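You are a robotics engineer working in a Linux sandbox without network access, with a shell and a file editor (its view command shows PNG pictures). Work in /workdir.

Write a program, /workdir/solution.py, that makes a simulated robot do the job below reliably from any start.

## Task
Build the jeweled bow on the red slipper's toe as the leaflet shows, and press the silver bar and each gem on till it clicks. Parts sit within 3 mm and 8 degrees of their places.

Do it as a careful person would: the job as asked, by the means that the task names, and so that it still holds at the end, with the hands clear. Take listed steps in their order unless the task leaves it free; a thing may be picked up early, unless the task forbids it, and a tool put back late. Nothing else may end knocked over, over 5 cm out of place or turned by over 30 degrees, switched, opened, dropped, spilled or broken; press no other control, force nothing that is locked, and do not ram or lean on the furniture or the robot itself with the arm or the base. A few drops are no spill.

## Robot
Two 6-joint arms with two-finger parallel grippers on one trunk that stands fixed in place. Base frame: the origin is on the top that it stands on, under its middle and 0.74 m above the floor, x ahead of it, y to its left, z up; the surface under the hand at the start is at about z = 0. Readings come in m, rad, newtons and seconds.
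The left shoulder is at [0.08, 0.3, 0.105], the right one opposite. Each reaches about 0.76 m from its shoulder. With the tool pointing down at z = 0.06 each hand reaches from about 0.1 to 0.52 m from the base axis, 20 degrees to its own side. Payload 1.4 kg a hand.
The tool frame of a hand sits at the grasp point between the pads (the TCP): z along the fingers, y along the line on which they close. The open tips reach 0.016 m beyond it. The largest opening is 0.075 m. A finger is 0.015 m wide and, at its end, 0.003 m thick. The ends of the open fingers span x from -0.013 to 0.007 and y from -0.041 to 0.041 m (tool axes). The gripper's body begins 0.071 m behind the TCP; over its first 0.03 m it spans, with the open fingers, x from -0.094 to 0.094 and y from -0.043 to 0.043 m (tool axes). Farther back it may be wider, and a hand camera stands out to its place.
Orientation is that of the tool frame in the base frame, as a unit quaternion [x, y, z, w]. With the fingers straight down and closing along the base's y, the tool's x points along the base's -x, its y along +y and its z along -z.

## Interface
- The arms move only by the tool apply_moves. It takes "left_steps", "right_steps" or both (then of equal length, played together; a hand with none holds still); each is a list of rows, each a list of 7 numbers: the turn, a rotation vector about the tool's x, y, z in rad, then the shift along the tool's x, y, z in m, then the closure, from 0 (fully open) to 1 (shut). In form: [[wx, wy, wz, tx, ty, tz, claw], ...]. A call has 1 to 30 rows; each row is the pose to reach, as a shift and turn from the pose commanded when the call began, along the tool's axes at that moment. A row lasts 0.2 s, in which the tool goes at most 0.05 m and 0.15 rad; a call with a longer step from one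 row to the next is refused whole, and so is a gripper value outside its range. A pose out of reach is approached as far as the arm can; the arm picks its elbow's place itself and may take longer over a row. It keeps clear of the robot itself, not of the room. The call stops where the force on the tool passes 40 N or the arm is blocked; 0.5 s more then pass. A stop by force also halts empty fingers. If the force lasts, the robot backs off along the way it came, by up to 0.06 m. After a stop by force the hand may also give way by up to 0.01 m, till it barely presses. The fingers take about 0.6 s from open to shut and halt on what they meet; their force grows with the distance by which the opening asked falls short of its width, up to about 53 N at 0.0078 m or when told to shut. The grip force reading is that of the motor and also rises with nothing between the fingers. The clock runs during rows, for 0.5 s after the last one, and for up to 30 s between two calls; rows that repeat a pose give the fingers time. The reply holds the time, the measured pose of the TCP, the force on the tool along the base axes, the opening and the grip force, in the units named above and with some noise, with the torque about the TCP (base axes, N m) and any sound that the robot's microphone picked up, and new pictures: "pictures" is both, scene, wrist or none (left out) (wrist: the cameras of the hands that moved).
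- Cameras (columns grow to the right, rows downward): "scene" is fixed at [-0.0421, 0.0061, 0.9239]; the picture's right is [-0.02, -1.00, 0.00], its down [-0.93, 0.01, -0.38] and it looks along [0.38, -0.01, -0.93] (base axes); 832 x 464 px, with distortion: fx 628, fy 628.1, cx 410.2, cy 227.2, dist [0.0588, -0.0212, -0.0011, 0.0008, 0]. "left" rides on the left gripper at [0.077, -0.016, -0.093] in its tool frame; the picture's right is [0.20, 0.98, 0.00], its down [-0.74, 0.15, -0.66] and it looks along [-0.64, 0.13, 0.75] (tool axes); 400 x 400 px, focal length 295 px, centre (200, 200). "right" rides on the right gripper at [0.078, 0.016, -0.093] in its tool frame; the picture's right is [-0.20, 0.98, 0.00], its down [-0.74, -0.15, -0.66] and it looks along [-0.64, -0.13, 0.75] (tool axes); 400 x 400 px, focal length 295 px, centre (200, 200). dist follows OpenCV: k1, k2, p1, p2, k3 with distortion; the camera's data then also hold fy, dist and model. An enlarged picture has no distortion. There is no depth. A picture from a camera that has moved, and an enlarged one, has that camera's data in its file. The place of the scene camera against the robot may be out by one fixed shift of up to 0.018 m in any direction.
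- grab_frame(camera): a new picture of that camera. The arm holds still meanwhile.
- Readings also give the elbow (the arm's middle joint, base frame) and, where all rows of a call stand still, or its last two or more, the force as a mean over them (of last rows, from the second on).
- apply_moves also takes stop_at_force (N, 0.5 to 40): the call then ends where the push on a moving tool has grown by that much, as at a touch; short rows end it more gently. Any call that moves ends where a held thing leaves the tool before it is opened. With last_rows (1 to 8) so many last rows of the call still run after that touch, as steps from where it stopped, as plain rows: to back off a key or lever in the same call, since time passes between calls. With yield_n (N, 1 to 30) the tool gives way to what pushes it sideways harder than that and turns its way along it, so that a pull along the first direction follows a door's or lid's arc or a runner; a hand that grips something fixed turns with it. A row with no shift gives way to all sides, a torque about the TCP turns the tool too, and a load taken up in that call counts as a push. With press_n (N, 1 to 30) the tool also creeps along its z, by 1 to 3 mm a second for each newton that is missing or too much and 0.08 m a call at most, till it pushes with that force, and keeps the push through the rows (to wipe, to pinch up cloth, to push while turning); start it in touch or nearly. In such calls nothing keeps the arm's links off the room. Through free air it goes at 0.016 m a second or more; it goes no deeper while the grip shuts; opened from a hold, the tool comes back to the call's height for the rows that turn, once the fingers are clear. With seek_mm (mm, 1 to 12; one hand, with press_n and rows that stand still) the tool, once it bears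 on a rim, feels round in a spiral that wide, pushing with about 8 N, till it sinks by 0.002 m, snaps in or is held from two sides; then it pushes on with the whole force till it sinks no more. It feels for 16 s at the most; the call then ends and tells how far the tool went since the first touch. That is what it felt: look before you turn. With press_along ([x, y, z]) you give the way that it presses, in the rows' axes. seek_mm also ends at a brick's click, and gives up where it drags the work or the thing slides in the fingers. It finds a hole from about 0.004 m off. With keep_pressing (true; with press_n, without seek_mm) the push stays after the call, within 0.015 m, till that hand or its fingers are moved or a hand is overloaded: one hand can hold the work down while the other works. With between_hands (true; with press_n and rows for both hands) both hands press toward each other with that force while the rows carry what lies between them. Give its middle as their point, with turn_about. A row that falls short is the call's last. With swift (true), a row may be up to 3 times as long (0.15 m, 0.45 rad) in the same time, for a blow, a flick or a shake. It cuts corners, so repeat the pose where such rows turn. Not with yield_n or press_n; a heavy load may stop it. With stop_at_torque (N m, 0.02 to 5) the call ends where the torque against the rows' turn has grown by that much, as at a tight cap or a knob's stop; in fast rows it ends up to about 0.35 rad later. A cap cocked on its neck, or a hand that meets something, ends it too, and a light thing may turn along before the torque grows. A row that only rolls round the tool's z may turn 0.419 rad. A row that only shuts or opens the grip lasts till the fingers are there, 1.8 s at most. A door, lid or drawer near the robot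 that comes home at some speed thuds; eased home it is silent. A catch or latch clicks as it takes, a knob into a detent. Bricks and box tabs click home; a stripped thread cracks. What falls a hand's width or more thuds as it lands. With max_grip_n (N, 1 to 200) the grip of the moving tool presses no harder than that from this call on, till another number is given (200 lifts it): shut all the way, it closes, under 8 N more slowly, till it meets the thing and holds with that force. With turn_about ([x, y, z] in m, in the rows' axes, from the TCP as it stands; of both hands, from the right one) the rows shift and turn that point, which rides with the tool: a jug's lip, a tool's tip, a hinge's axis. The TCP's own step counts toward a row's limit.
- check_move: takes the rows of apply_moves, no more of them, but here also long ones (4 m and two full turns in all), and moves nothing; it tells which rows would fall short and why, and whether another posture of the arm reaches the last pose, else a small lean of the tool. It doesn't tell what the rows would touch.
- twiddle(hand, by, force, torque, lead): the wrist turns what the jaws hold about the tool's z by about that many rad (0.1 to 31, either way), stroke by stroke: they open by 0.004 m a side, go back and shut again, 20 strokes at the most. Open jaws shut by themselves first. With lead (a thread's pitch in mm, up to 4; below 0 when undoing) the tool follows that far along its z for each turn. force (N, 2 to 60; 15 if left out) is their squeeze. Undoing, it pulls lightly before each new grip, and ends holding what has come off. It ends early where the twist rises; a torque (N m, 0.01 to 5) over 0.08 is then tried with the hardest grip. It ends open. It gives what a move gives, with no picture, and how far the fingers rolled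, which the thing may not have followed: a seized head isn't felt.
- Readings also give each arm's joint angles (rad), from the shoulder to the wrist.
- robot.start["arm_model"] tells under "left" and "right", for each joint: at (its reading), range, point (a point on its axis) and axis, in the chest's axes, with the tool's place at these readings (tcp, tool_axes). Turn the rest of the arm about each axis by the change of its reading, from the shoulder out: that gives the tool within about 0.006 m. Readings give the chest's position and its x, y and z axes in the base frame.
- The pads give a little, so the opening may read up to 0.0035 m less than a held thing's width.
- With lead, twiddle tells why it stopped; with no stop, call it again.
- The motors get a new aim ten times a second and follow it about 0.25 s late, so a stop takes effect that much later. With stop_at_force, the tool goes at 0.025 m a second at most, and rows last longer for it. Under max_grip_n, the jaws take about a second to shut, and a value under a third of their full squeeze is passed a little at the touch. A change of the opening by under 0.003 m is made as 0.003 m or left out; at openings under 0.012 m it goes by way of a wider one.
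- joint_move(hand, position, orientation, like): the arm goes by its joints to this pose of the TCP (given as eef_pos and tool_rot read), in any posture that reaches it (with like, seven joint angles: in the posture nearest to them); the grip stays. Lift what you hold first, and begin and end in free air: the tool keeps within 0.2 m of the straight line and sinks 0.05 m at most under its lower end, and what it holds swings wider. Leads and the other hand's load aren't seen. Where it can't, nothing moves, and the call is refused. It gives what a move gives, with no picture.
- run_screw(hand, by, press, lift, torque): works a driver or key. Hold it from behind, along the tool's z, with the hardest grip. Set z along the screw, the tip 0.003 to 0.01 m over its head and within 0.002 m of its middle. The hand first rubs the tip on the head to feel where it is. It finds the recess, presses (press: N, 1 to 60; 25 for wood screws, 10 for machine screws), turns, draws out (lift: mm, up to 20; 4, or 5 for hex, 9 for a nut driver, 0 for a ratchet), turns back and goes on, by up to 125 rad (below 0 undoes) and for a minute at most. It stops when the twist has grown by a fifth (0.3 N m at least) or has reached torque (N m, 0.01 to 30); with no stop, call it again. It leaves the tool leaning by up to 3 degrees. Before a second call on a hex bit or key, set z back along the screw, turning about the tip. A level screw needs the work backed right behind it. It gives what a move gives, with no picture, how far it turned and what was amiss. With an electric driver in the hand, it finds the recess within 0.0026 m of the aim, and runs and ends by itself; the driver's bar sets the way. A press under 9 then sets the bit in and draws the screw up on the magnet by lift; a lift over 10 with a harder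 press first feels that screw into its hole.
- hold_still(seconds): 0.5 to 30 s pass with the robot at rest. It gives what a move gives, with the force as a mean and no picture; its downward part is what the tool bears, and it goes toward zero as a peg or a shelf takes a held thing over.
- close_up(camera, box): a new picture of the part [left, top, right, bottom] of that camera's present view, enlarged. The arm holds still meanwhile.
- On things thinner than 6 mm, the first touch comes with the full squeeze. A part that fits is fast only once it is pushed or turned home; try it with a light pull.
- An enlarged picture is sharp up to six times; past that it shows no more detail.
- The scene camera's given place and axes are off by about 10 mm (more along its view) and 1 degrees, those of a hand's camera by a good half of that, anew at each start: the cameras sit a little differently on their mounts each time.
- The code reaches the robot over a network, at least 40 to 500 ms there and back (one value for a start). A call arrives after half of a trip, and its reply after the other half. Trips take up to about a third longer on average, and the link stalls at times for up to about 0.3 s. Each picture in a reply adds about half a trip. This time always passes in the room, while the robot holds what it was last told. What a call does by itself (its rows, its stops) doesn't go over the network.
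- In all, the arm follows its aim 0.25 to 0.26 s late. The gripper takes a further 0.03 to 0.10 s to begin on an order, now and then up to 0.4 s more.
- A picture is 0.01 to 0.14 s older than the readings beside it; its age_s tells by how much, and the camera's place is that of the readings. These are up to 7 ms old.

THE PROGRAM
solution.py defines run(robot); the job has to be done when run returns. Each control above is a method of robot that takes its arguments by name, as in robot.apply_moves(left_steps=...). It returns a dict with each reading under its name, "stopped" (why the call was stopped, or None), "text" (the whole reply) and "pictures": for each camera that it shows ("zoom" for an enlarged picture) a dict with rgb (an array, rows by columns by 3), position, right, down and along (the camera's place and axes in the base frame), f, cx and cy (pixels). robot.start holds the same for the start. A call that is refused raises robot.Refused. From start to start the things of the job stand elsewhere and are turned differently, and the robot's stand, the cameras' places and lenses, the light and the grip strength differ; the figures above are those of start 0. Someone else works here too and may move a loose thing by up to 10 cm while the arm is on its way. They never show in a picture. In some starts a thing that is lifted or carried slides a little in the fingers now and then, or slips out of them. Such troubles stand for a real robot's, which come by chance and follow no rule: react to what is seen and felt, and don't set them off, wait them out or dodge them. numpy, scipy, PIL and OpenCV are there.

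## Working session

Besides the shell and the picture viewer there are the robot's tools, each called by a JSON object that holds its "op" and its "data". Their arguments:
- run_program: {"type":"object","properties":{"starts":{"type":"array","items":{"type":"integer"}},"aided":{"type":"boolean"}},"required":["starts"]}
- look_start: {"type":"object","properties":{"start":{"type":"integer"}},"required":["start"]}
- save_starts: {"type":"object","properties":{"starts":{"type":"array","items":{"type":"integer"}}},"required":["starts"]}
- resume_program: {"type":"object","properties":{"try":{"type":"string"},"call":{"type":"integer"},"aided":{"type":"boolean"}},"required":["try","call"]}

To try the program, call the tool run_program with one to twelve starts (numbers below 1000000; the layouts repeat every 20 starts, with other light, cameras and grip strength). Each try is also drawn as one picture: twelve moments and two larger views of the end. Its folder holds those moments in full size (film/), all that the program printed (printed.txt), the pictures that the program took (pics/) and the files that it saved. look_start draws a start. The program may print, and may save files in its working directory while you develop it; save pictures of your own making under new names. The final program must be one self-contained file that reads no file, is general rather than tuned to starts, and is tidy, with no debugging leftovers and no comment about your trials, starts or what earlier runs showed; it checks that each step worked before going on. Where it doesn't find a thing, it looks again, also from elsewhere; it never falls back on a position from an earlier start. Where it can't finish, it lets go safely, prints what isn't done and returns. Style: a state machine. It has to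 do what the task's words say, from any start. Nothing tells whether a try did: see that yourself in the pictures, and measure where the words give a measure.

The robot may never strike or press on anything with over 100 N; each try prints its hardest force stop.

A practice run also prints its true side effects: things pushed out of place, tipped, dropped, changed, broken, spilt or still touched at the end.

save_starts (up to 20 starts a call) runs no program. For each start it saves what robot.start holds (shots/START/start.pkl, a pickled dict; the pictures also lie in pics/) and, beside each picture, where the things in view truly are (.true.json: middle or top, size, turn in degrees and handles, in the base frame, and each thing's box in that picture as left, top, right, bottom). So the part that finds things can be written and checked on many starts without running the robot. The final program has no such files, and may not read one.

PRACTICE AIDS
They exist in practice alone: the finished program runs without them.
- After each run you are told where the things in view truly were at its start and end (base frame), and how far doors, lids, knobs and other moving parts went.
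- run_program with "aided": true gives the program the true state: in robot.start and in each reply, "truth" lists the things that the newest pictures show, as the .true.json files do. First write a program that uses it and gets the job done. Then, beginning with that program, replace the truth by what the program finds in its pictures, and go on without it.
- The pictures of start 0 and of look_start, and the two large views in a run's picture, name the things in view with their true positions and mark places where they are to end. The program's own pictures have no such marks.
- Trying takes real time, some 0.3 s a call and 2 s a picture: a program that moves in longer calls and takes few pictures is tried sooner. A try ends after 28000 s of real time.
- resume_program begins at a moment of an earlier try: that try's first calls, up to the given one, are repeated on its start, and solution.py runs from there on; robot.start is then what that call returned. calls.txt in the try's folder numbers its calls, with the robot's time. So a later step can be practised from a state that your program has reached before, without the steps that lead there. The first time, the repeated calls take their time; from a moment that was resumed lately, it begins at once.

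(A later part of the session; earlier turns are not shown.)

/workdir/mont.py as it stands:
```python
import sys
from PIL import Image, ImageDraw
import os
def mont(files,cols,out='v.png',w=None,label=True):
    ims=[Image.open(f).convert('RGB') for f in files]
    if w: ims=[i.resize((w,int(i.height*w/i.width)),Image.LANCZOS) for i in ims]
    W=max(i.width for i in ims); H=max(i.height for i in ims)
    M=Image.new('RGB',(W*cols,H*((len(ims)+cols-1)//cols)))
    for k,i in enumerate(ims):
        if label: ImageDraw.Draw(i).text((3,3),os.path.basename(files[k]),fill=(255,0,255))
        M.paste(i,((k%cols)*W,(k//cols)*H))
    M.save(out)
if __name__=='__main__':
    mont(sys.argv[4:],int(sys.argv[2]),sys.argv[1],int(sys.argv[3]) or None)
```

```bash
cd /workdir && cat src/j_job.py
```

```text
# ---------------------------------------------------------------- the job

# Where a part is tried on its pins, from where they seem to be: a honeycomb, from the middle outward.
SPOTS = sorted(grid(range(-2, 3), range(-2, 3)) @ [[0, 1.3 * MM, 0], [1.13 * MM, 0.65 * MM, 0]],
               key=lambda d: np.hypot(1.2 * d[0], d[1]))[:15]
ATTEMPTS = 3
SETBACKS = 10


class Job:
    """The state machine. Each state is a method that returns the next state."""

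    def __init__(self, robot):
        self.robot, self.world = robot, World()
        left, right = self.arms = [Arm(robot, side, self.world) for side in ("left", "right")]
        left.other, right.other = right, left
        self.scene = View(robot.start["pictures"]["scene"])
        self.step = self.setbacks = self.attempt = self.spot = 0
        self.thing = self.plan = self.origin = self.board = None
        self.lookouts, self.blanks = None, []
        self.faults = Trouble, robot.Refused, ValueError

    def run(self):
        state = self.survey
        while state:
            try:
                state = state()
            except self.faults as trouble:
                print(f"Setback: {trouble}")
                self.setbacks += 1
                state = self.recover if self.setbacks <= SETBACKS else self.finish
        for kind, _, _ in STEPS[self.step:]:
            print(f"Not done: the {kind.name} is not fitted")

    # ----- looking about

    def overview(self, T, xs, ys):
        """A picture of the scene camera that shows this part of the level frame T of the camera's."""
        uv = np.clip(self.scene.project(carry(T, grid(xs, ys, [0]))), 0, self.scene.size)
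        box = [int(v) for v in (*uv.min(0), *uv.max(0))]
        view = View(self.robot.close_up(camera="scene", box=box)["pictures"]["zoom"])
        view.set_white(self.scene.white)
        return view

    def notice(self, view, T, hand=(), searching=False):
        """Takes note of the loose things in a picture that are lost or only roughly known."""
        for kind in dict.fromkeys(kind for kind, _, _ in STEPS):
            vague = [t for t in self.world.things
                     if t.kind is kind and not t.seated and (t.T is None or kind.gem and not t.sure)]
            for P in spot(view, T, self.world, kind, vague, searching, hand) if vague else []:
                X = carry(P, kind.shape.middle)
                near = [t for t in vague if t.T is not None and np.linalg.norm(t.middle() - X) < 0.025]
                lost = [t for t in vague if t.T is None and not self.blank(X)]
                for thing in (near + lost)[:1]:
                    thing.guess(P)
                    vague.remove(thing)

    def blank(self, X):
        """How often the point X was looked at in vain."""
        return sum(np.linalg.norm((X - place)[:2]) < 0.012 for place in self.blanks)

    def use(self, arm):
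        """Gets the other arm out of the way, and this one ready."""
        arm.other.park()
        if not arm.ready:
            self.orient(arm)

    def orient(self, arm):
        """Has an arm find its bearings by two looks at the board that agree."""
        arm.find_fingers()
        world, side, seen, last = self.world, np.sign(arm.foot()[1]), 0, None
        for x, y in [(-0.06, 0.1), (-0.04, -0.1), (-0.06, 0.2), (0.04, 0.22), (-0.1, 0.26), (0.04, 0.1)]:
            if not seen:
                arm.unlearn()
            X = np.array([x, y * side, 0.015])
            found = vantage(arm, X, 0.26, last) if seen < 2 else None
            if found:
                seen = seen + 1 if arm.look(arm.travel(found[1], 0.05, pictures="wrist")).located else 0
                last = unit(X - arm.camera()[:3, 3])
        if not seen:
            raise Trouble(f"the {arm.side} camera does not show the board")
        if not arm.other.ready:
            world.base, world.doubt = world.base @ frame(None, arm.errors[3:6]), 0.01
            arm.errors[3:6] = 0
        arm.ready = True

    def watch(self, X, distance, unlike=None, thing=None):
        """Brings the handier camera to the point X. Returns its arm and its picture, if any gets near enough."""
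        found = {arm: vantage(arm, X, distance, unlike, thing) for arm in self.arms}
        cost = {arm: v[0] + 6 * np.linalg.norm(X - arm.foot()) + 2 * (not arm.ready) for arm, v in found.items() if v}
        if not cost:
            return None, None
        arm = min(cost, key=cost.get)
        self.use(arm)
        pose = (vantage(arm, X, distance, unlike, thing) or found[arm])[1]
        return arm, arm.look(arm.travel(pose, 0.05, pictures="wrist"), [thing])

    def size_up(self, arm, view):
        """Measures the thing whose turn it is; tells whether it is in view."""
        found = (see_gem if self.thing.kind.gem else see_part)(arm, view, self.thing)
        self.thing.sure = found
        if found:
            self.notice(view, inv(arm.camera()), arm.hand())
        return found

    def find_grip(self, arm, near):
        """Measures how the held thing sits, allowing more if it seems to have slid. Glare may hide much
        of its outline, so less is asked once it has been taken anew."""
        fit = see_held(arm, near, (0.7, 2, 0.7), (1.0, 0.3, 0.7))
        if fit.share < 0.75:
            slid = see_held(arm, near, (1.5, 8, 1.5), (3, 0.4, 3))
            fit = slid if slid.share > fit.share + 0.15 else fit
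        if fit.share < 0.35 - 0.1 * self.setbacks:
            raise Trouble(f"the {arm.held.kind.name} is not in the hand as it should be")
        if arm.held.kind.turns > 4:
            self.plan.turn = self.plan.turn @ flat(0, 0, 0, yaw_of(inv(arm.grip) @ fit.T))
        arm.grip = fit.T

    def find_stack(self, arm, near):
        """Measures where the slipper stands; tells whether enough of it is in view."""
        top = crown(self.world)
        bows = [t for t in self.world.things if t.seated and t.kind in (LARGE_BOW, SMALL_BOW) and t not in top]
        for things, turn, shift, merit in ((top, 0.8, 1.5, 0.6), (top + bows, 0.8, 1.5, 0.5), (top + bows, 3, 5, 0.5)):
            fit = see_stack(arm, near, things, turn, shift)
            if fit.merit > merit:
                self.world.move_stack(fit.T)
                return True
        return False

    def stack_picture(self, arm, view):
        X = grid([-0.03, 0.015], [-0.05, 0.05], [0, 0.025]) * (1 if crown(self.world) else 0.5)
        return arm.close_up(view, carry(inv(arm.camera()) @ self.world.plate, X), 1.1)

    def goal(self, above):
        """The hand's pose that puts the held thing so far above its seat."""
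        return lifted(self.world.seat(self.step) @ self.plan.turn @ inv(self.plan.arm.grip), above)

    def offset(self):
        """Where the held thing is, from its seat."""
        return (self.plan.arm.pose() @ self.plan.arm.grip - self.world.seat(self.step))[:3, 3]

    def way(self):
        """The direction to press in: down, and inward near the bar's ends so that the slipper stays upright."""
        return unit(self.world.plate[:3, :3] @ [0, -STEPS[self.step][1] / 250, -1])

    # ----- states

    def survey(self):
        """Draws the arms back and finds the board, the leaflet and the gems."""
        world, view = self.world, self.overview(inv(self.scene.pose), [0.05, 0.4, 0.75], [-0.65, 0, 0.65])
        fit = find_board(view, [(BOARD, np.eye(4))] + world.stack() + world.loose())
        for arm in self.arms:
            arm.go(arm.sweep([arm.aimed(), arm.rest]))
            arm.white = self.scene.white = view.white
        if fit.share < 0.55:
            raise Trouble("the board is not in view")
        self.board, board = fit.T, view.pose @ fit.T
        world.base, world.doubt = inv(flat(*board[:2, 3], 0, yaw_of(board))), np.linalg.norm(fit.T[:3, 3]) * DEG
        world.leaflet = find_leaflet(view, fit.T, world.fixed() + world.stack() + world.loose()).T
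        self.notice(self.overview(self.board, [-0.2, 0.2], [-0.36, 0.36]), self.board)
        return self.inspect

    def inspect(self):
        """Measures where the slipper stands."""
        last = None
        for _ in range(3):
            arm, view = self.watch(self.world.plate[:3, 3], 0.17, last)
            if not arm:
                break
            if self.find_stack(arm, self.stack_picture(arm, view)):
                return self.choose
            last = unit(self.world.plate[:3, 3] - arm.camera()[:3, 3])
        raise Trouble("the slipper is not in view")

    def choose(self):
        """Picks the thing for the leaflet's next step."""
        if self.step == len(STEPS):
            return self.finish
        kind = STEPS[self.step][0]
        known = [t for t in self.world.things if t.kind is kind and not t.seated and t.T is not None]
        if not known:
            return self.search
        self.thing = self.thing if self.thing in known else known[0]
        return self.think if self.thing.sure or not (kind.gem or self.setbacks) else self.locate

    def search(self):
        """Takes one more picture in search of a lost part: first from above, then by the hands' cameras."""
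        if self.lookouts is None:
            spots = grid([-0.17, -0.06, 0.06], np.arange(-0.36, 0.37, 0.12), [0.012])
            last = np.zeros(3) if self.origin is None else self.origin[:3, 3]
            self.lookouts = list(spots[np.argsort(-np.linalg.norm(spots - last, axis=1))])
            for arm in self.arms:
                arm.park()
            self.notice(self.overview(self.board, [-0.26, 0.2], [-0.44, 0.44]), self.board, searching=True)
        elif self.lookouts:
            arm, view = self.watch(self.lookouts.pop(), 0.24)
            if arm:
                self.notice(view, inv(arm.camera()), arm.hand(), searching=True)
        else:
            self.lookouts, self.blanks, self.setbacks = None, [], self.setbacks + 3
            raise Trouble(f"the {STEPS[self.step][0].name} is nowhere to be seen")
        return self.choose

    def locate(self):
        """Measures the part from near by; if it does not plainly lie level, from more than one side."""
        thing, last, found = self.thing, None, False
        self.origin, distance, thing.sights = thing.T, 0.17 if thing.kind.gem else 0.2, []
        self.blanks.append(thing.middle())
        for _ in range(3 if self.blank(thing.middle()) < 3 else 0):
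            arm, view = self.watch(thing.middle(), distance, last, thing)
            if not arm:
                break
            before, second, last = thing.T, last is not None, unit(thing.middle() - arm.camera()[:3, 3])
            inside = self.world.in_slipper(thing)
            if not self.size_up(arm, view):
                thing.T = before
            found |= thing.sure
            if self.world.in_slipper(thing) and not inside:
                last = None
            elif thing.sure and (inside or thing.plain and (second or thing.level)) or second and not found:
                break
        if not found:
            thing.guess(None)
            return self.choose
        self.lookouts, self.blanks, thing.sure = None, [], True
        return self.think

    def think(self):
        """Chooses the arm and the grasp."""
        self.plan = plan_move(self.world, self.arms, self.thing, self.world.seat(self.step))
        self.use(self.plan.arm)
        return self.approach

    def approach(self):
        """Goes over the part and makes sure that it still lies as planned."""
        thing, arm, grasp, before = self.thing, self.plan.arm, self.plan.grasp, self.thing.T
        thing.tried.append((arm.side, before @ grasp.T))
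        view = arm.look(arm.travel(backed(before @ grasp.T, HOVER), grasp.opening, pictures="wrist"), [thing])
        if not (thing.sure and (hidden(arm, thing) > 0.55 or self.world.in_slipper(thing)) or self.size_up(arm, view)):
            thing.T = before
            raise Trouble(f"the {thing.kind.name} is not where it was")
        thing.T = min((thing.T @ turn for turn in thing.kind.symmetries), key=lambda T: apart(before, T)[1])
        moved, turned = apart(before @ grasp.T, thing.T @ grasp.T)
        if (moved > 0.005 or turned > 17 * DEG or self.plan.rest is None and not thing.level
                or not arm.allowed(lifted(thing.T @ grasp.T, -0.001))):
            self.setbacks += 0.5
            return self.think if self.setbacks <= SETBACKS else self.finish
        return self.pick

    def pick(self):
        """Takes the part, and checks by the opening that it is held."""
        thing, arm, grasp = self.thing, self.plan.arm, self.plan.grasp
        goal, deeper = thing.T @ grasp.T, 0.0
        for leeway in np.array([1.2, 1.6, 2.2, 4]) * MM + (not thing.kind.gem) * 0.0008:
            aim = shunning(arm, goal, grasp.opening, thing, leeway + 0.0008)
            arm.settle(backed(aim, 0.012))
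            if arm.pose()[2, 3] < goal[2, 3] + 0.021:
                arm.settle(lifted(aim, -deeper), touching=True)
                if np.abs(arm.pose() - aim)[:3, 3].max() < leeway:
                    break
                deeper = np.clip(deeper + 0.7 * (arm.pose() - goal)[2, 3], 0, 0.004)
        else:
            raise Trouble(f"the fingers do not get round the {thing.kind.name}")
        arm.set_fingers(0)
        if abs(arm.width + 0.0013 - grasp.width) > 0.0025:
            raise Trouble(f"the hand did not get the {thing.kind.name}")
        slip = unstep(inv(arm.pose()) @ goal) * [0, 1, 0, 1, 0, 1]
        arm.held, arm.grip, self.origin, self.attempt = thing, step(slip) @ inv(grasp.T), thing.T, 0
        thing.guess(None)
        if self.plan.rest is None:
            arm.line(lifted(goal, HOVER))
            return self.bring
        arm.withdraw()
        return self.set_down

    def set_down(self):
        """Puts the held part down, to take it anew."""
        thing, arm, rest = self.thing, self.plan.arm, self.plan.rest
        view = arm.look(arm.travel(lifted(rest @ inv(arm.grip), HOVER), pictures="wrist"))
        fit = see_held(arm, framed(arm, view, thing), (1, 4, 1), (1.5, 0.3, 1.5))
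        goal, arm.grip = rest @ inv(arm.grip), fit.T if fit.share > 0.5 else arm.grip
        lowest = lambda T: carry(T, thing.shape.points)[:, 2].min()
        arm.settle(lifted(goal, lowest(rest) - lowest(goal @ arm.grip) - 0.001), touching=True)
        arm.set_fingers(self.plan.grasp.opening)
        thing.guess(arm.pose() @ arm.grip)
        arm.held = None
        arm.line(backed(goal, HOVER))
        self.setbacks += 0.5
        return self.locate if self.setbacks <= SETBACKS else self.finish

    def bring(self):
        """Carries the part to above its seat."""
        self.plan.arm.travel(self.goal(self.thing.kind.depth + 0.022))
        return self.align

    def align(self):
        """Measures part and seat in one view."""
        thing, arm, kind = self.thing, self.plan.arm, self.thing.kind
        view = arm.look(arm.settle(self.goal(kind.depth + 0.007), pictures="wrist"))
        near = framed(arm, view, thing)
        self.find_grip(arm, near)
        if kind.clicks:
            self.find_stack(arm, self.stack_picture(arm, view) if kind.gem else near)
        self.spot = 0
        return self.insert

    def insert(self):
        """Feels for the socket, or at one spot after another for the pins, with a light touch."""
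        arm, kind = self.plan.arm, self.thing.kind
        if self.spot == (2 if kind.gem else len(SPOTS)):
            return self.retry
        aside, arm.sound = SPOTS[0 if kind.gem else self.spot], None
        self.spot += 1
        for _ in range(2):
            arm.settle(shifted(self.goal(kind.depth + 0.002), aside))
            if np.linalg.norm((self.offset() - aside)[:2]) < 0.001:
                break
        if kind.gem:
            arm.settle(self.goal(kind.depth - 0.002), touching=True)
        if self.offset()[2] > kind.depth - 0.001:
            arm.feel(shifted(self.goal(kind.depth), aside), arm.grip[:3, 3])
        sunk = kind.depth - self.offset()[2]
        if sunk < -0.003:
            return self.retry
        return self.press if kind.clicks else self.lower if sunk > 0.0015 else self.insert

    def lower(self):
        """Slides the part down the pins, if it has found them."""
        aside = self.offset() * [0.6, 0.6, 0]
        self.plan.arm.settle(shifted(self.goal(-0.001), aside), touching=True)
        if self.offset()[2] > 0.004:
            return self.insert
        self.world.move_stack(shifted(self.world.plate, aside))
        return self.release

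    def press(self):
        """Presses the held part home, listening for the click."""
        arm, kind = self.plan.arm, self.thing.kind
        arm.press(arm.grip[:3, 3], self.way(), kind.pushes)
        if arm.clicked():
            return self.release
        return self.examine if kind.gem or arm.sound else self.insert

    def examine(self):
        """Looks whether a part that has not stayed clicked is in its seat, so that it may be let go and
        tamped. A gem runs into its mirror image there, so its grip is not measured anew."""
        arm = self.plan.arm
        view = arm.look()
        if not self.thing.kind.gem:
            self.find_grip(arm, framed(arm, view, self.thing))
        self.find_stack(arm, self.stack_picture(arm, view))
        upright = tilt_of(arm.pose() @ arm.grip) < 7 * DEG
        if upright and np.linalg.norm(self.offset()[:2]) < 0.0018 and self.offset()[2] < 0.003:
            return self.release
        return self.insert

    def retry(self):
        """Lifts the part off its seat, to align it anew."""
        arm, kind = self.plan.arm, self.thing.kind
        arm.line(lifted(arm.pose(), kind.depth + 0.012 - self.offset()[2]), pace=0.004)
        self.attempt += 1
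        if self.attempt == ATTEMPTS:
            raise Trouble(f"the {kind.name} does not go into its seat")
        return self.align

    def release(self):
        """Lets go of the part in its seat."""
        thing, arm = self.thing, self.plan.arm
        arm.set_fingers(self.plan.grasp.width + 0.008)
        thing.T, arm.held = self.world.seat(self.step) @ self.plan.turn, None
        arm.line(lifted(arm.pose(), thing.kind.depth + 0.022))
        return self.advance if arm.clicked() else self.check

    def check(self):
        """Looks whether a part that was let go without a click lies in its seat."""
        thing, arm, seat = self.thing, self.plan.arm, self.thing.T
        view = arm.look(arm.settle(lifted(arm.pose(), 0.003), opening=0.06, pictures="wrist"))
        near = self.stack_picture(arm, view)
        if thing.kind.clicks:
            thing.T = lifted(seat, 0.001)
            self.find_stack(arm, near)
            fit = see_thing(arm, near, thing, 2, (1, 1, 0.5))
            if fit.merit > 0.25 and np.linalg.norm((fit.T - self.world.seat(self.step))[:2, 3]) < 0.002:
                return self.tamp
        else:
            thing.seated = True
            thing.seated = self.find_stack(arm, near)
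            if thing.seated:
                return self.advance
        thing.guess(lifted(seat, thing.kind.depth / 2))
        raise Trouble(f"the {thing.kind.name} does not lie in its seat")

    def tamp(self):
        """Presses a part that lies in its seat from above, with the shut fingertips."""
        thing, arm = self.thing, self.plan.arm
        goal, tip = tamping(arm, thing, self.world.seat(self.step))
        arm.look(arm.travel(lifted(goal, 0.02), 0, pictures="wrist"))
        arm.settle(lifted(goal, 0.006))
        arm.settle(lifted(goal, -0.001), pace=0.002, touching=True)
        arm.press(tip, self.way(), BAR.pushes)
        arm.line(lifted(goal, 0.025))
        if not arm.clicked():
            raise Trouble(f"the {thing.kind.name} does not click")
        return self.advance

    def advance(self):
        """Counts the step as done."""
        self.thing.T, self.thing.seated = self.world.seat(self.step) @ self.plan.turn, True
        self.step, self.setbacks, self.thing = self.step + 1, 0, None
        return self.choose

    def recover(self):
        """Gets the hands clear after a setback, and has the part put down or looked for anew."""
        if self.board is None:
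            return self.survey
        thing, world = self.thing, self.world
        for arm in self.arms:
            if arm.held:
                arm.set_fingers(0)
            if arm.held and arm.width < self.plan.grasp.width / 2:
                T = arm.pose() @ arm.grip
                thing.guess(flat(*T[:2, 3], world.floor(T[:3, 3], T[2, 3] + 0.01, world.scene())[0], yaw_of(T)))
                arm.held = None
                if self.plan.rest is None and np.linalg.norm(self.offset()[:2]) < 0.004:
                    thing.T, arm.sound = world.seat(self.step) @ self.plan.turn, None
                    arm.line(lifted(arm.pose(), thing.kind.depth + 0.022 - self.offset()[2]))
                    return self.check
            elif not arm.held and arm.width > 0.004 > arm.opening:
                arm.set_fingers(min(arm.width + 0.01, OPENING))
            arm.get_clear()
            if arm.held:
                back = Plan(0, arm, self.plan.grasp, rest=self.origin)
                self.plan = plan_shift(world, thing, {arm: [(0, back.grasp)]}, [arm]) or back
                return self.set_down
        if thing:
            thing.sure = False
        return self.choose

    def finish(self):
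        """Puts down anything still held and draws the hands back."""
        for arm in self.arms:
            for action in (self.let_go, Arm.get_clear, Arm.park):
                try:
                    action(arm)
                except self.faults as trouble:
                    print(f"Setback: {trouble}")

    def let_go(self, arm):
        """Puts a held part back where it was taken, or else on what is under it."""
        if arm.held:
            try:
                self.plan.rest = self.origin
                self.set_down()
            finally:
                if arm.held:
                    arm.play(list(arm.straight(lifted(arm.pose(), -arm.clearance([arm.q])[0]), 0.003, 1)))
                    arm.set_fingers(arm.width + 0.01)
                    arm.held = None


def run(robot):
    Job(robot).run()
```

```bash
cd /workdir && cat src/f_world.py && grep -n "" runs/040_start701/trace.txt | cut -c1-170 | sed -n 40,130p
```

```text
# ---------------------------------------------------------------- what is where

class Trouble(Exception):
    """A step did not work as it should."""


class Kind:
    """A sort of part: its shape, colour and area from above, in how many turns it fits its seat, how far
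    it goes down once it has met its pins or socket, and the forces to try if it has to click there."""

    def __init__(self, name, shape, paint, area, turns, depth, pushes=()):
        self.name, self.shape, self.paint, self.area = name, shape, paint, area * MM ** 2
        self.turns, self.depth, self.pushes, self.clicks = turns, depth * MM, pushes, bool(pushes)
        self.gem = name.endswith("gem")
        self.symmetries = np.array([flat(0, 0, 0, 2 * np.pi * k / turns) for k in range(turns)])


RIBBON = Kind("ribbon", ribbon_shape(), "blue", 2100, 1, 22)
LARGE_BOW = Kind("large bow", bow_shape(13, 60, 29, 7, "red"), "red", 4500, 2, 17)
SMALL_BOW = Kind("small bow", bow_shape(12, 50, 20, 6, "gold"), "gold", 2900, 2, 10)
BAR = Kind("silver bar", bar_shape(), "silver", 1800, 2, 4, (12, 19, 26, 33))
RED_GEM = Kind("red gem", square_gem_shape(), "red", 208, 4, 2.5, (12, 19, 26))
GREEN_GEM = Kind("green gem", round_gem_shape(7, "green"), "green", 182, 12, 2.5, (12, 19, 26))
BLUE_GEM = Kind("blue gem", round_gem_shape(6.5, "blue"), "blue", 169, 12, 2.5, (12, 19, 26))

# The leaflet's steps: the part, and its seat across and above the slipper's plate in mm.
STEPS = [(RIBBON, 0, 0), (LARGE_BOW, 0, 5), (SMALL_BOW, 0, 12), (BAR, 0, 18), (RED_GEM, 0, 23.5),
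         (GREEN_GEM, 19.4, 23.5), (GREEN_GEM, -19.4, 23.5), (BLUE_GEM, 37.2, 23.5), (BLUE_GEM, -37.2, 23.5)]


class Thing:
    """A part. T is its pose in the board's frame, or None while it is held or lost. `sure` tells
    whether that pose was measured from near by, `plain` whether beyond doubt, and `level` whether it
    lies flat on what bears it; `sights` were taken of it there, and `tried` are the hands' poses that
    were to take it."""

    def __init__(self, kind, T=None):
        self.kind, self.shape, self.seated, self.tried = kind, kind.shape, False, []
        self.guess(T)
        self.level = True

    def middle(self):
        return carry(self.T, self.shape.middle)

    def guess(self, T):
        self.T, self.sure, self.plain, self.level, self.sights = T, False, False, False, []


class World:
    """Everything but the robot, in the board's frame: x toward the heel, z up from the table.
    It begins with the kit as its holders lay it out. `base` is where the robot stands, and `doubt`
    how far off that may be."""

    def __init__(self):
        self.base, self.doubt = np.eye(4), 0.0
        self.plate = flat(-0.062, 0, 0.062)
        self.leaflet = flat(0.15, 0)
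        self.things = [Thing(RIBBON, flat(-0.045, 0.125, 0.02)), Thing(LARGE_BOW, flat(0.065, 0.19, 0.02)),
                       Thing(SMALL_BOW, flat(0.075, -0.19, 0.02)), Thing(BAR, flat(-0.05, 0.22, 0.02, np.pi / 2))]
        self.things += [Thing(kind) for kind, _, _ in STEPS if kind.gem]

    def fixed(self):
        return [(BOARD, np.eye(4)), (TABLE, np.eye(4))]

    def stack(self, without=()):
        seated = [(t.shape, t.T) for t in self.things if t.seated and t not in without]
        return [(SLIPPER, self.plate), (INSOLE, self.plate)] + seated

    def loose(self, without=()):
        return [(t.shape, t.T) for t in self.things if t.T is not None and not t.seated and t not in without]

    def scene(self, without=()):
        return self.fixed() + self.stack(without) + self.loose(without) + [(LEAFLET, self.leaflet)]

    def move_stack(self, plate):
        for thing in self.things:
            if thing.seated:
                thing.T = plate @ inv(self.plate) @ thing.T
        self.plate = plate

    def seat(self, step_number):
        _, across, above = STEPS[step_number]
        return self.plate @ flat(0, across * MM, above * MM)

    def clearance(self, X, radius, without=()):
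        """How near the balls at X (any number of sets of them) come to anything."""
        scene = self.scene(without) + [(LEAFLET, self.leaflet @ flat(0, y)) for y in (-0.18, 0.18)]
        gaps = np.min([shape.distance(carry(inv(T), X.reshape(-1, 3))) for shape, T in scene], 0)
        return (gaps.reshape(X.shape[:-1]) - radius).min(-1)

    def floor(self, X, below=0.1, scene=None):
        """The height of the table, the board or else of these things at these points, looking down
        from the height `below`."""
        eyes = np.atleast_2d(X) * [1, 1, 0] + UP * below
        drops = [shape.cast(carry(inv(T), eyes), -T[2:3, :3])[0] for shape, T in scene or self.fixed()]
        return below - np.min(drops, 0)

    def in_slipper(self, thing):
        """Whether this is a gem that lies on the insole."""
        return thing.kind.gem and INSOLE.distance(carry(inv(self.plate), [thing.middle()]))[0] < 0.0075

    def support(self, thing):
        """The height at which a flat part would lie if it were level, and whether it would stay so."""
        X = grid(*[np.arange(-0.06, 0.061, 0.002)] * 2, [0.0048])
        X = carry(thing.T, X[thing.shape.distance(X) < 0])
        heights = self.floor(X, X[:, 2].max() + 0.015, self.scene([thing]))
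        reach = (X[heights > heights.max() - 0.0005] - X.mean(0))[:, :2] @ COMPASS.T
        return heights.max(), reach.max(0).min() > 0.002
40:   settle #27 l to [-57.49  -0.02 120.76] off [-0.31  0.03 -0.45 -0.17  0.33 -0.  ] F [-0.8  0.9 -0.9] w 59.8 
41:   look o009 left 0.95 238 moved [ 0.05 -0.62  0.03 -0.03 -0.02 -0.13] 
42:   stack o010 0.84 183 plate [-61.94  -0.13   0.23]
43:THINK step 1 #28 t 69
44:   plan left cost 2.0 tool x [-0. -1.  0.] z [ 0.  0. -1.] open 36 seat x [-0.  1.  0.] 0.3s
45:APPROACH step 1 #28 t 69
46:   travel #29 l to [ 65.  190.   66.8] off [-3.67 -3.69  1.03 -0.12  0.36 -0.8 ] F [-4.1 -1.3 -1. ] w 35.8 
47:   look o011 left 1.00 207 moved [-0.26 -1.28 -1.43 -0.04  0.19  0.03] 
48:   thing o012 large bow 0.92 196 moved [ 0.12  0.27 -0.02  0.02  0.01 -0.09] at [ 65.13 190.27  23.48] tilt 0 yaw -0
49:PICK step 1 #31 t 75
50:   settle #32 l to [ 65.13 190.27  48.78] off [-0.13 -1.8  -0.08 -0.02 -0.11 -0.14] F [5.3 1.2 1.1] w 35.8 
51:   settle #33 l to [ 65.13 190.27  36.78] off [-0.47  0.66  0.24 -0.09  0.12  0.19] F [-0.1 -0.6  0.2] w 35.8 
52:   line #35 l to [ 65.13 190.27  66.78] off [-1.1   0.3  -8.52 -0.32  1.13  0.12] F [-0.9  0.5 -1.6] w 25.0 
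53:BRING step 1 #35 t 85
54:   travel #37 l to [-61.94  -0.69 123.04] off [ 3.76 -0.26 -2.05 -0.11  0.2   1.01] F [ 2.6 -2.   1.4] w 25.0 
55:ALIGN step 1 #37 t 95
56:   settle #38 l to [-61.94  -0.69 108.04] off [ 0.39  1.   -1.37  0.07  0.44  0.05] F [ 0.6 -0.4  0.5] w 25.0 
57:   look o013 left 0.98 174 moved [ 0.26 -0.84  0.28 -0.03  0.01  0.02] 
58:   held o014 0.88 169 moved [-0.89 -0.13  0.12  0.02  0.23  0.29] at [-0.35 -0.13 17.16]
59:INSERT step 1 #39 t 98
60:   settle #40 l to [-61.82   0.27 103.16] off [ 0.09  0.53 -1.    0.03  0.23  0.09] F [-0.9 -0.5 -1.1] w 25.0 
61:   feel #41 [ 0.39 -0.98 -5.14 -0.22  0.64  0.4 ] F [-2.2 -1.  -0.2]
62:LOWER step 1 #41 t 104
63:   settle #42 l to [-61.69  -0.36  83.16] off [-0.1  -0.57  1.41 -0.05 -0.16 -0.23] F [-1.2  1.4 -0.5] w 25.0 
64:RELEASE step 1 #42 t 107
65:   line #44 l to [-61.65  -0.72 123.66] off [-0.08  0.19 -5.14  0.34  0.51  0.01] F [-0.3 -0.7 -2.7] w 33.9 
66:CHECK step 1 #44 t 110
67:   settle #45 l to [-61.73  -0.52 121.51] off [0.04 0.33 0.72 0.06 0.06 0.22] F [-0.3  1.5 -1.3] w 60.2 
68:   look o015 left 0.95 231 moved [ 0.11  0.47  0.15  0.02 -0.06  0.09] 
69:   stack o016 0.94 206 plate [-61.58  -0.86   0.12]
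70:THINK step 2 #46 t 113
71:   plan left cost 5.9 tool x [-0.    0.94 -0.34] z [ 0.   -0.34 -0.94] open 34 seat x [-0.    0.94 -0.34] 0.1s
72:APPROACH step 2 #46 t 113
73:   travel #47 l to [  75.   -184.53   67.37] off [ 7.28  3.28 13.07 -0.16 -1.62  0.33] F [ 4.2 -1.9  2.9] w 33.9 
74:   look o017 left 1.00 249 moved [ 0.53 -0.31  4.04 -0.51 -0.76 -0.03] 
75:   thing o018 small bow 0.52 122 moved [ 4.87 -7.15  0.02  0.01 -0.03  0.36] at [  79.87 -197.15   23.02] tilt 0 yaw 0
76:   hunt 1 1.02 [  75.78 -190.12   21.96] z [ 0.04 -0.    1.  ] 0.4s
77:   thing o019 small bow 0.74 176 moved [ 4.62 -3.29  5.09  2.73 -3.71 -0.43] at [  80.2  -193.56   27.05] tilt 3 yaw 0
78:   thing o020 small bow 0.54 127 moved [-0.41 -3.8   0.02 -0.01 -0.04  0.24] at [  79.85 -197.2    23.02] tilt 0 yaw 0
79:THINK step 2 #48 t 117
80:   plan right cost 6.0 tool x [-0.    0.98  0.18] z [-0.04  0.18 -0.98] open 34 rest [-170. -115.    1.] tilt 0 0.6s
81:   travel #49 l to [-54.6  135.97 196.03] off [ 4.4  -3.91 -0.25 -0.32 -0.5  -1.16] F [ 2.4 -0.2  1.3] w 33.9 
82:   travel #53 r to [-110.84 -102.92  146.32] off [ 2.22 -2.43  1.85  0.72  0.33 -0.7 ] F [-1.  -2.2 -1. ] w 49.9 
83:   look o021 right 0.90 183 moved [30.98 -4.16  5.38 -1.82 -2.05 -0.29] 
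84:   travel #55 r to [-154.84   55.15   83.12] off [ 0.33 -0.91  6.1   0.18  0.1   0.05] F [ 0.2 -1.2  0.9] w 49.9 
85:   look o022 right 0.84 209 moved [-7.98  1.99 -3.97  0.4   0.19  0.32] 
86:APPROACH step 2 #55 t 147
87:   travel #57 r to [  77.74 -192.95   66.25] off [-2.95  1.14  6.04  0.29 -0.55  0.7 ] F [0.6 0.2 0.2] w 33.9 
88:   look o023 right 1.00 249 moved [ 1.68  3.62  6.01 -0.24  1.24 -0.73] 
89:   hunt 2 0.87 [  75.84 -191.2    20.26] z [-0. -0.  1.] 0.8s
90:   thing o024 small bow 0.80 191 moved [-0.38  1.73  4.57  0.72 -0.76 -0.64] at [  75.42 -189.5    24.83] tilt 1 yaw -0
91:   thing o025 small bow 0.74 181 moved [-0.21 -0.53  0.03 -0.01 -0.01  0.23] at [  75.26 -189.99   23.03] tilt 0 yaw 0
92:PICK step 2 #59 t 157
93:   settle #60 r to [  75.26 -192.76   49.37] off [ 0.17 -0.56 -2.16 -0.16  0.2  -0.19] F [2.8 1.5 0.2] w 33.9 
94:   settle #61 r to [  75.26 -192.76   37.37] off [ 0.26  0.11  1.89  0.17 -0.29  0.09] F [-0.2 -0.2  0.8] w 33.9 
95:   line #63 r to [  75.33 -192.25   69.25] off [-1.59 -1.08 -8.01 -0.57  1.   -0.06] F [-0.1 -0.6 -1.7] w 23.0 
96:SET_DOWN step 2 #63 t 169
97:   travel #64 r to [-168.03 -116.14   50.21] off [ 2.93 -1.51 -3.09 -0.72  0.02 -0.53] F [2.6 2.7 0.2] w 23.0 
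98:   look o026 right 0.98 145 moved [ 0.97 -1.73 -0.15 -0.26 -0.13  0.13] 
99:   held o027 0.89 223 moved [ 1.44  0.06 -0.62 -0.25  0.13 -0.41] at [ 0.28  0.06 18.7 ]
100:   settle #66 r to [-168.03 -116.14   18.56] off [ 0.28 -0.16  9.9   0.92 -0.44 -0.1 ] F [-0.7 -0.4  3.8] w 23.0 
101:   line #68 r to [-168.03 -116.14   50.21] off [-1.66 -2.17 -6.32 -0.41  0.41  0.02] F [-1.   0.3 -2. ] w 33.9 
102:LOCATE step 2 #68 t 180
103:   travel #69 r to [ -55.31 -457.33  194.35] off [-0.06  1.49 -4.75  0.63  0.81 -0.  ] F [ 0.6 -0.5 -2. ] w 33.9 
104:   travel #70 l to [-179.62 -104.16  103.02] off [ 2.67 -0.64  3.11 -0.56 -0.12  0.39] F [ 2.  -1.   2.6] w 49.9 
105:   look o028 left 0.97 241 moved [-0.63  1.11 -0.44  0.05  0.24 -0.02] 
106:   hunt 1 1.03 [-170.64 -108.81   23.18] z [0.15 0.17 0.97] 0.4s
107:   thing o029 small bow 0.50 116 moved [ 1.3  -1.81 -5.55  2.97 -5.84  0.09] at [-169.64 -110.77   17.69] tilt 7 yaw 57
108:   thing o030 small bow 0.59 130 moved [ 2.13 -4.77  0.01 -0.02 -0.    1.81] at [-167.67 -115.89    3.01] tilt 0 yaw 58
109:   travel #73 l to [-177.68 -121.22  109.15] off [-2.23 -0.84  0.01 -0.44  0.08 -0.73] F [-0.2  0.9 -1.1] w 49.9 
110:   look o031 left 0.95 234 moved [-1.14  0.12 -0.49  0.25  0.05 -0.22] 
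111:   hunt 2 0.95 [-167.49 -115.31    8.8 ] z [-0.15 -0.07  0.99] 0.8s
112:   thing o032 small bow 0.68 123 moved [ 0.06  1.15 -1.12  4.11 -1.64  2.33] at [-167.51 -114.4     7.64] tilt 13 yaw 61
113:THINK step 2 #75 t 195
114:   plan left cost 3.2 tool x [-0.86  0.5  -0.08] z [ 0.17  0.14 -0.97] open 34 rest [-170. -115.    1.] tilt 0 1.0s
115:APPROACH step 2 #75 t 195
116:   travel #76 l to [-172.93 -121.86   50.43] off [-1.99  1.59  1.9  -0.01  0.22  0.5 ] F [-0.3  1.7 -0.2] w 33.9 
117:   look o033 left 0.92 225 moved [ 0.6  -0.3   0.41 -0.03 -0.01  0.11] 
118:   hunt 3 0.96 [-168.02 -114.72    9.41] z [-0.12 -0.02  0.99] 1.2s
119:   thing o034 small bow 0.73 152 moved [-2.02  0.52  1.22  0.48 -0.12  0.95] at [-170.04 -114.23   10.63] tilt 7 yaw 60
120:PICK step 2 #78 t 202
121:   settle #79 l to [-172.19 -115.48   36.29] off [ 0.87 -0.53 -0.7   0.09 -0.36  0.11] F [-1.4  3.4 -0.9] w 33.9 
122:   settle #80 l to [-171.69 -114.61   24.33] off [ 0.28  0.38  1.06 -0.09 -0.21 -0.02] F [ 0.  -0.3  0.2] w 33.9 
123:   line #82 l to [-171.3  -114.23   55.39] off [-1.41  1.68 -5.16  0.73  0.52 -0.08] F [ 0.3 -0.1 -2.9] w 22.7 
124:SET_DOWN step 2 #82 t 214
125:   travel #83 l to [-170.2  -115.12   48.8 ] off [ 3.44  0.39  0.14  0.29 -0.45  0.7 ] F [ 0.7 -3.9 -0.2] w 22.7 
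126:   look o035 left 1.00 234 moved [-1.02  0.75  0.74 -0.04  0.    0.05] 
127:   held o036 0.84 165 moved [-2.26 -0.12  1.43  2.73 -1.27 -0.56] at [-1.96 -0.12 19.23]
128:   settle #85 l to [-170.2  -115.12   21.15] off [ 1.42 -2.28  9.76 -0.51 -1.17 -0.17] F [-0.6  0.9  4.4] w 22.7 
129:   line #87 l to [-170.2  -115.12   48.8 ] off [ 0.11  1.22 -4.48  0.92 -0.39 -0.29] F [-0.2 -0.9 -1.8] w 33.9 
130:LOCATE step 2 #87 t 228
```

```bash
cd /workdir && python3 mont.py a.png 4 400 runs/040_start701/o017_look.jpg runs/040_start701/o018_thing.jpg runs/040_start701/o019_thing.jpg runs/040_start701/o020_thing.jpg runs/040_start701/o028_look.jpg runs/040_start701/o029_thing.jpg runs/040_start701/o031_look.jpg runs/040_start701/o032_thing.jpg runs/040_start701/o033_look.jpg runs/040_start701/o034_thing.jpg runs/040_start701/o037_look.jpg runs/040_start701/o039_look.jpg
```

```text
(no output)
```

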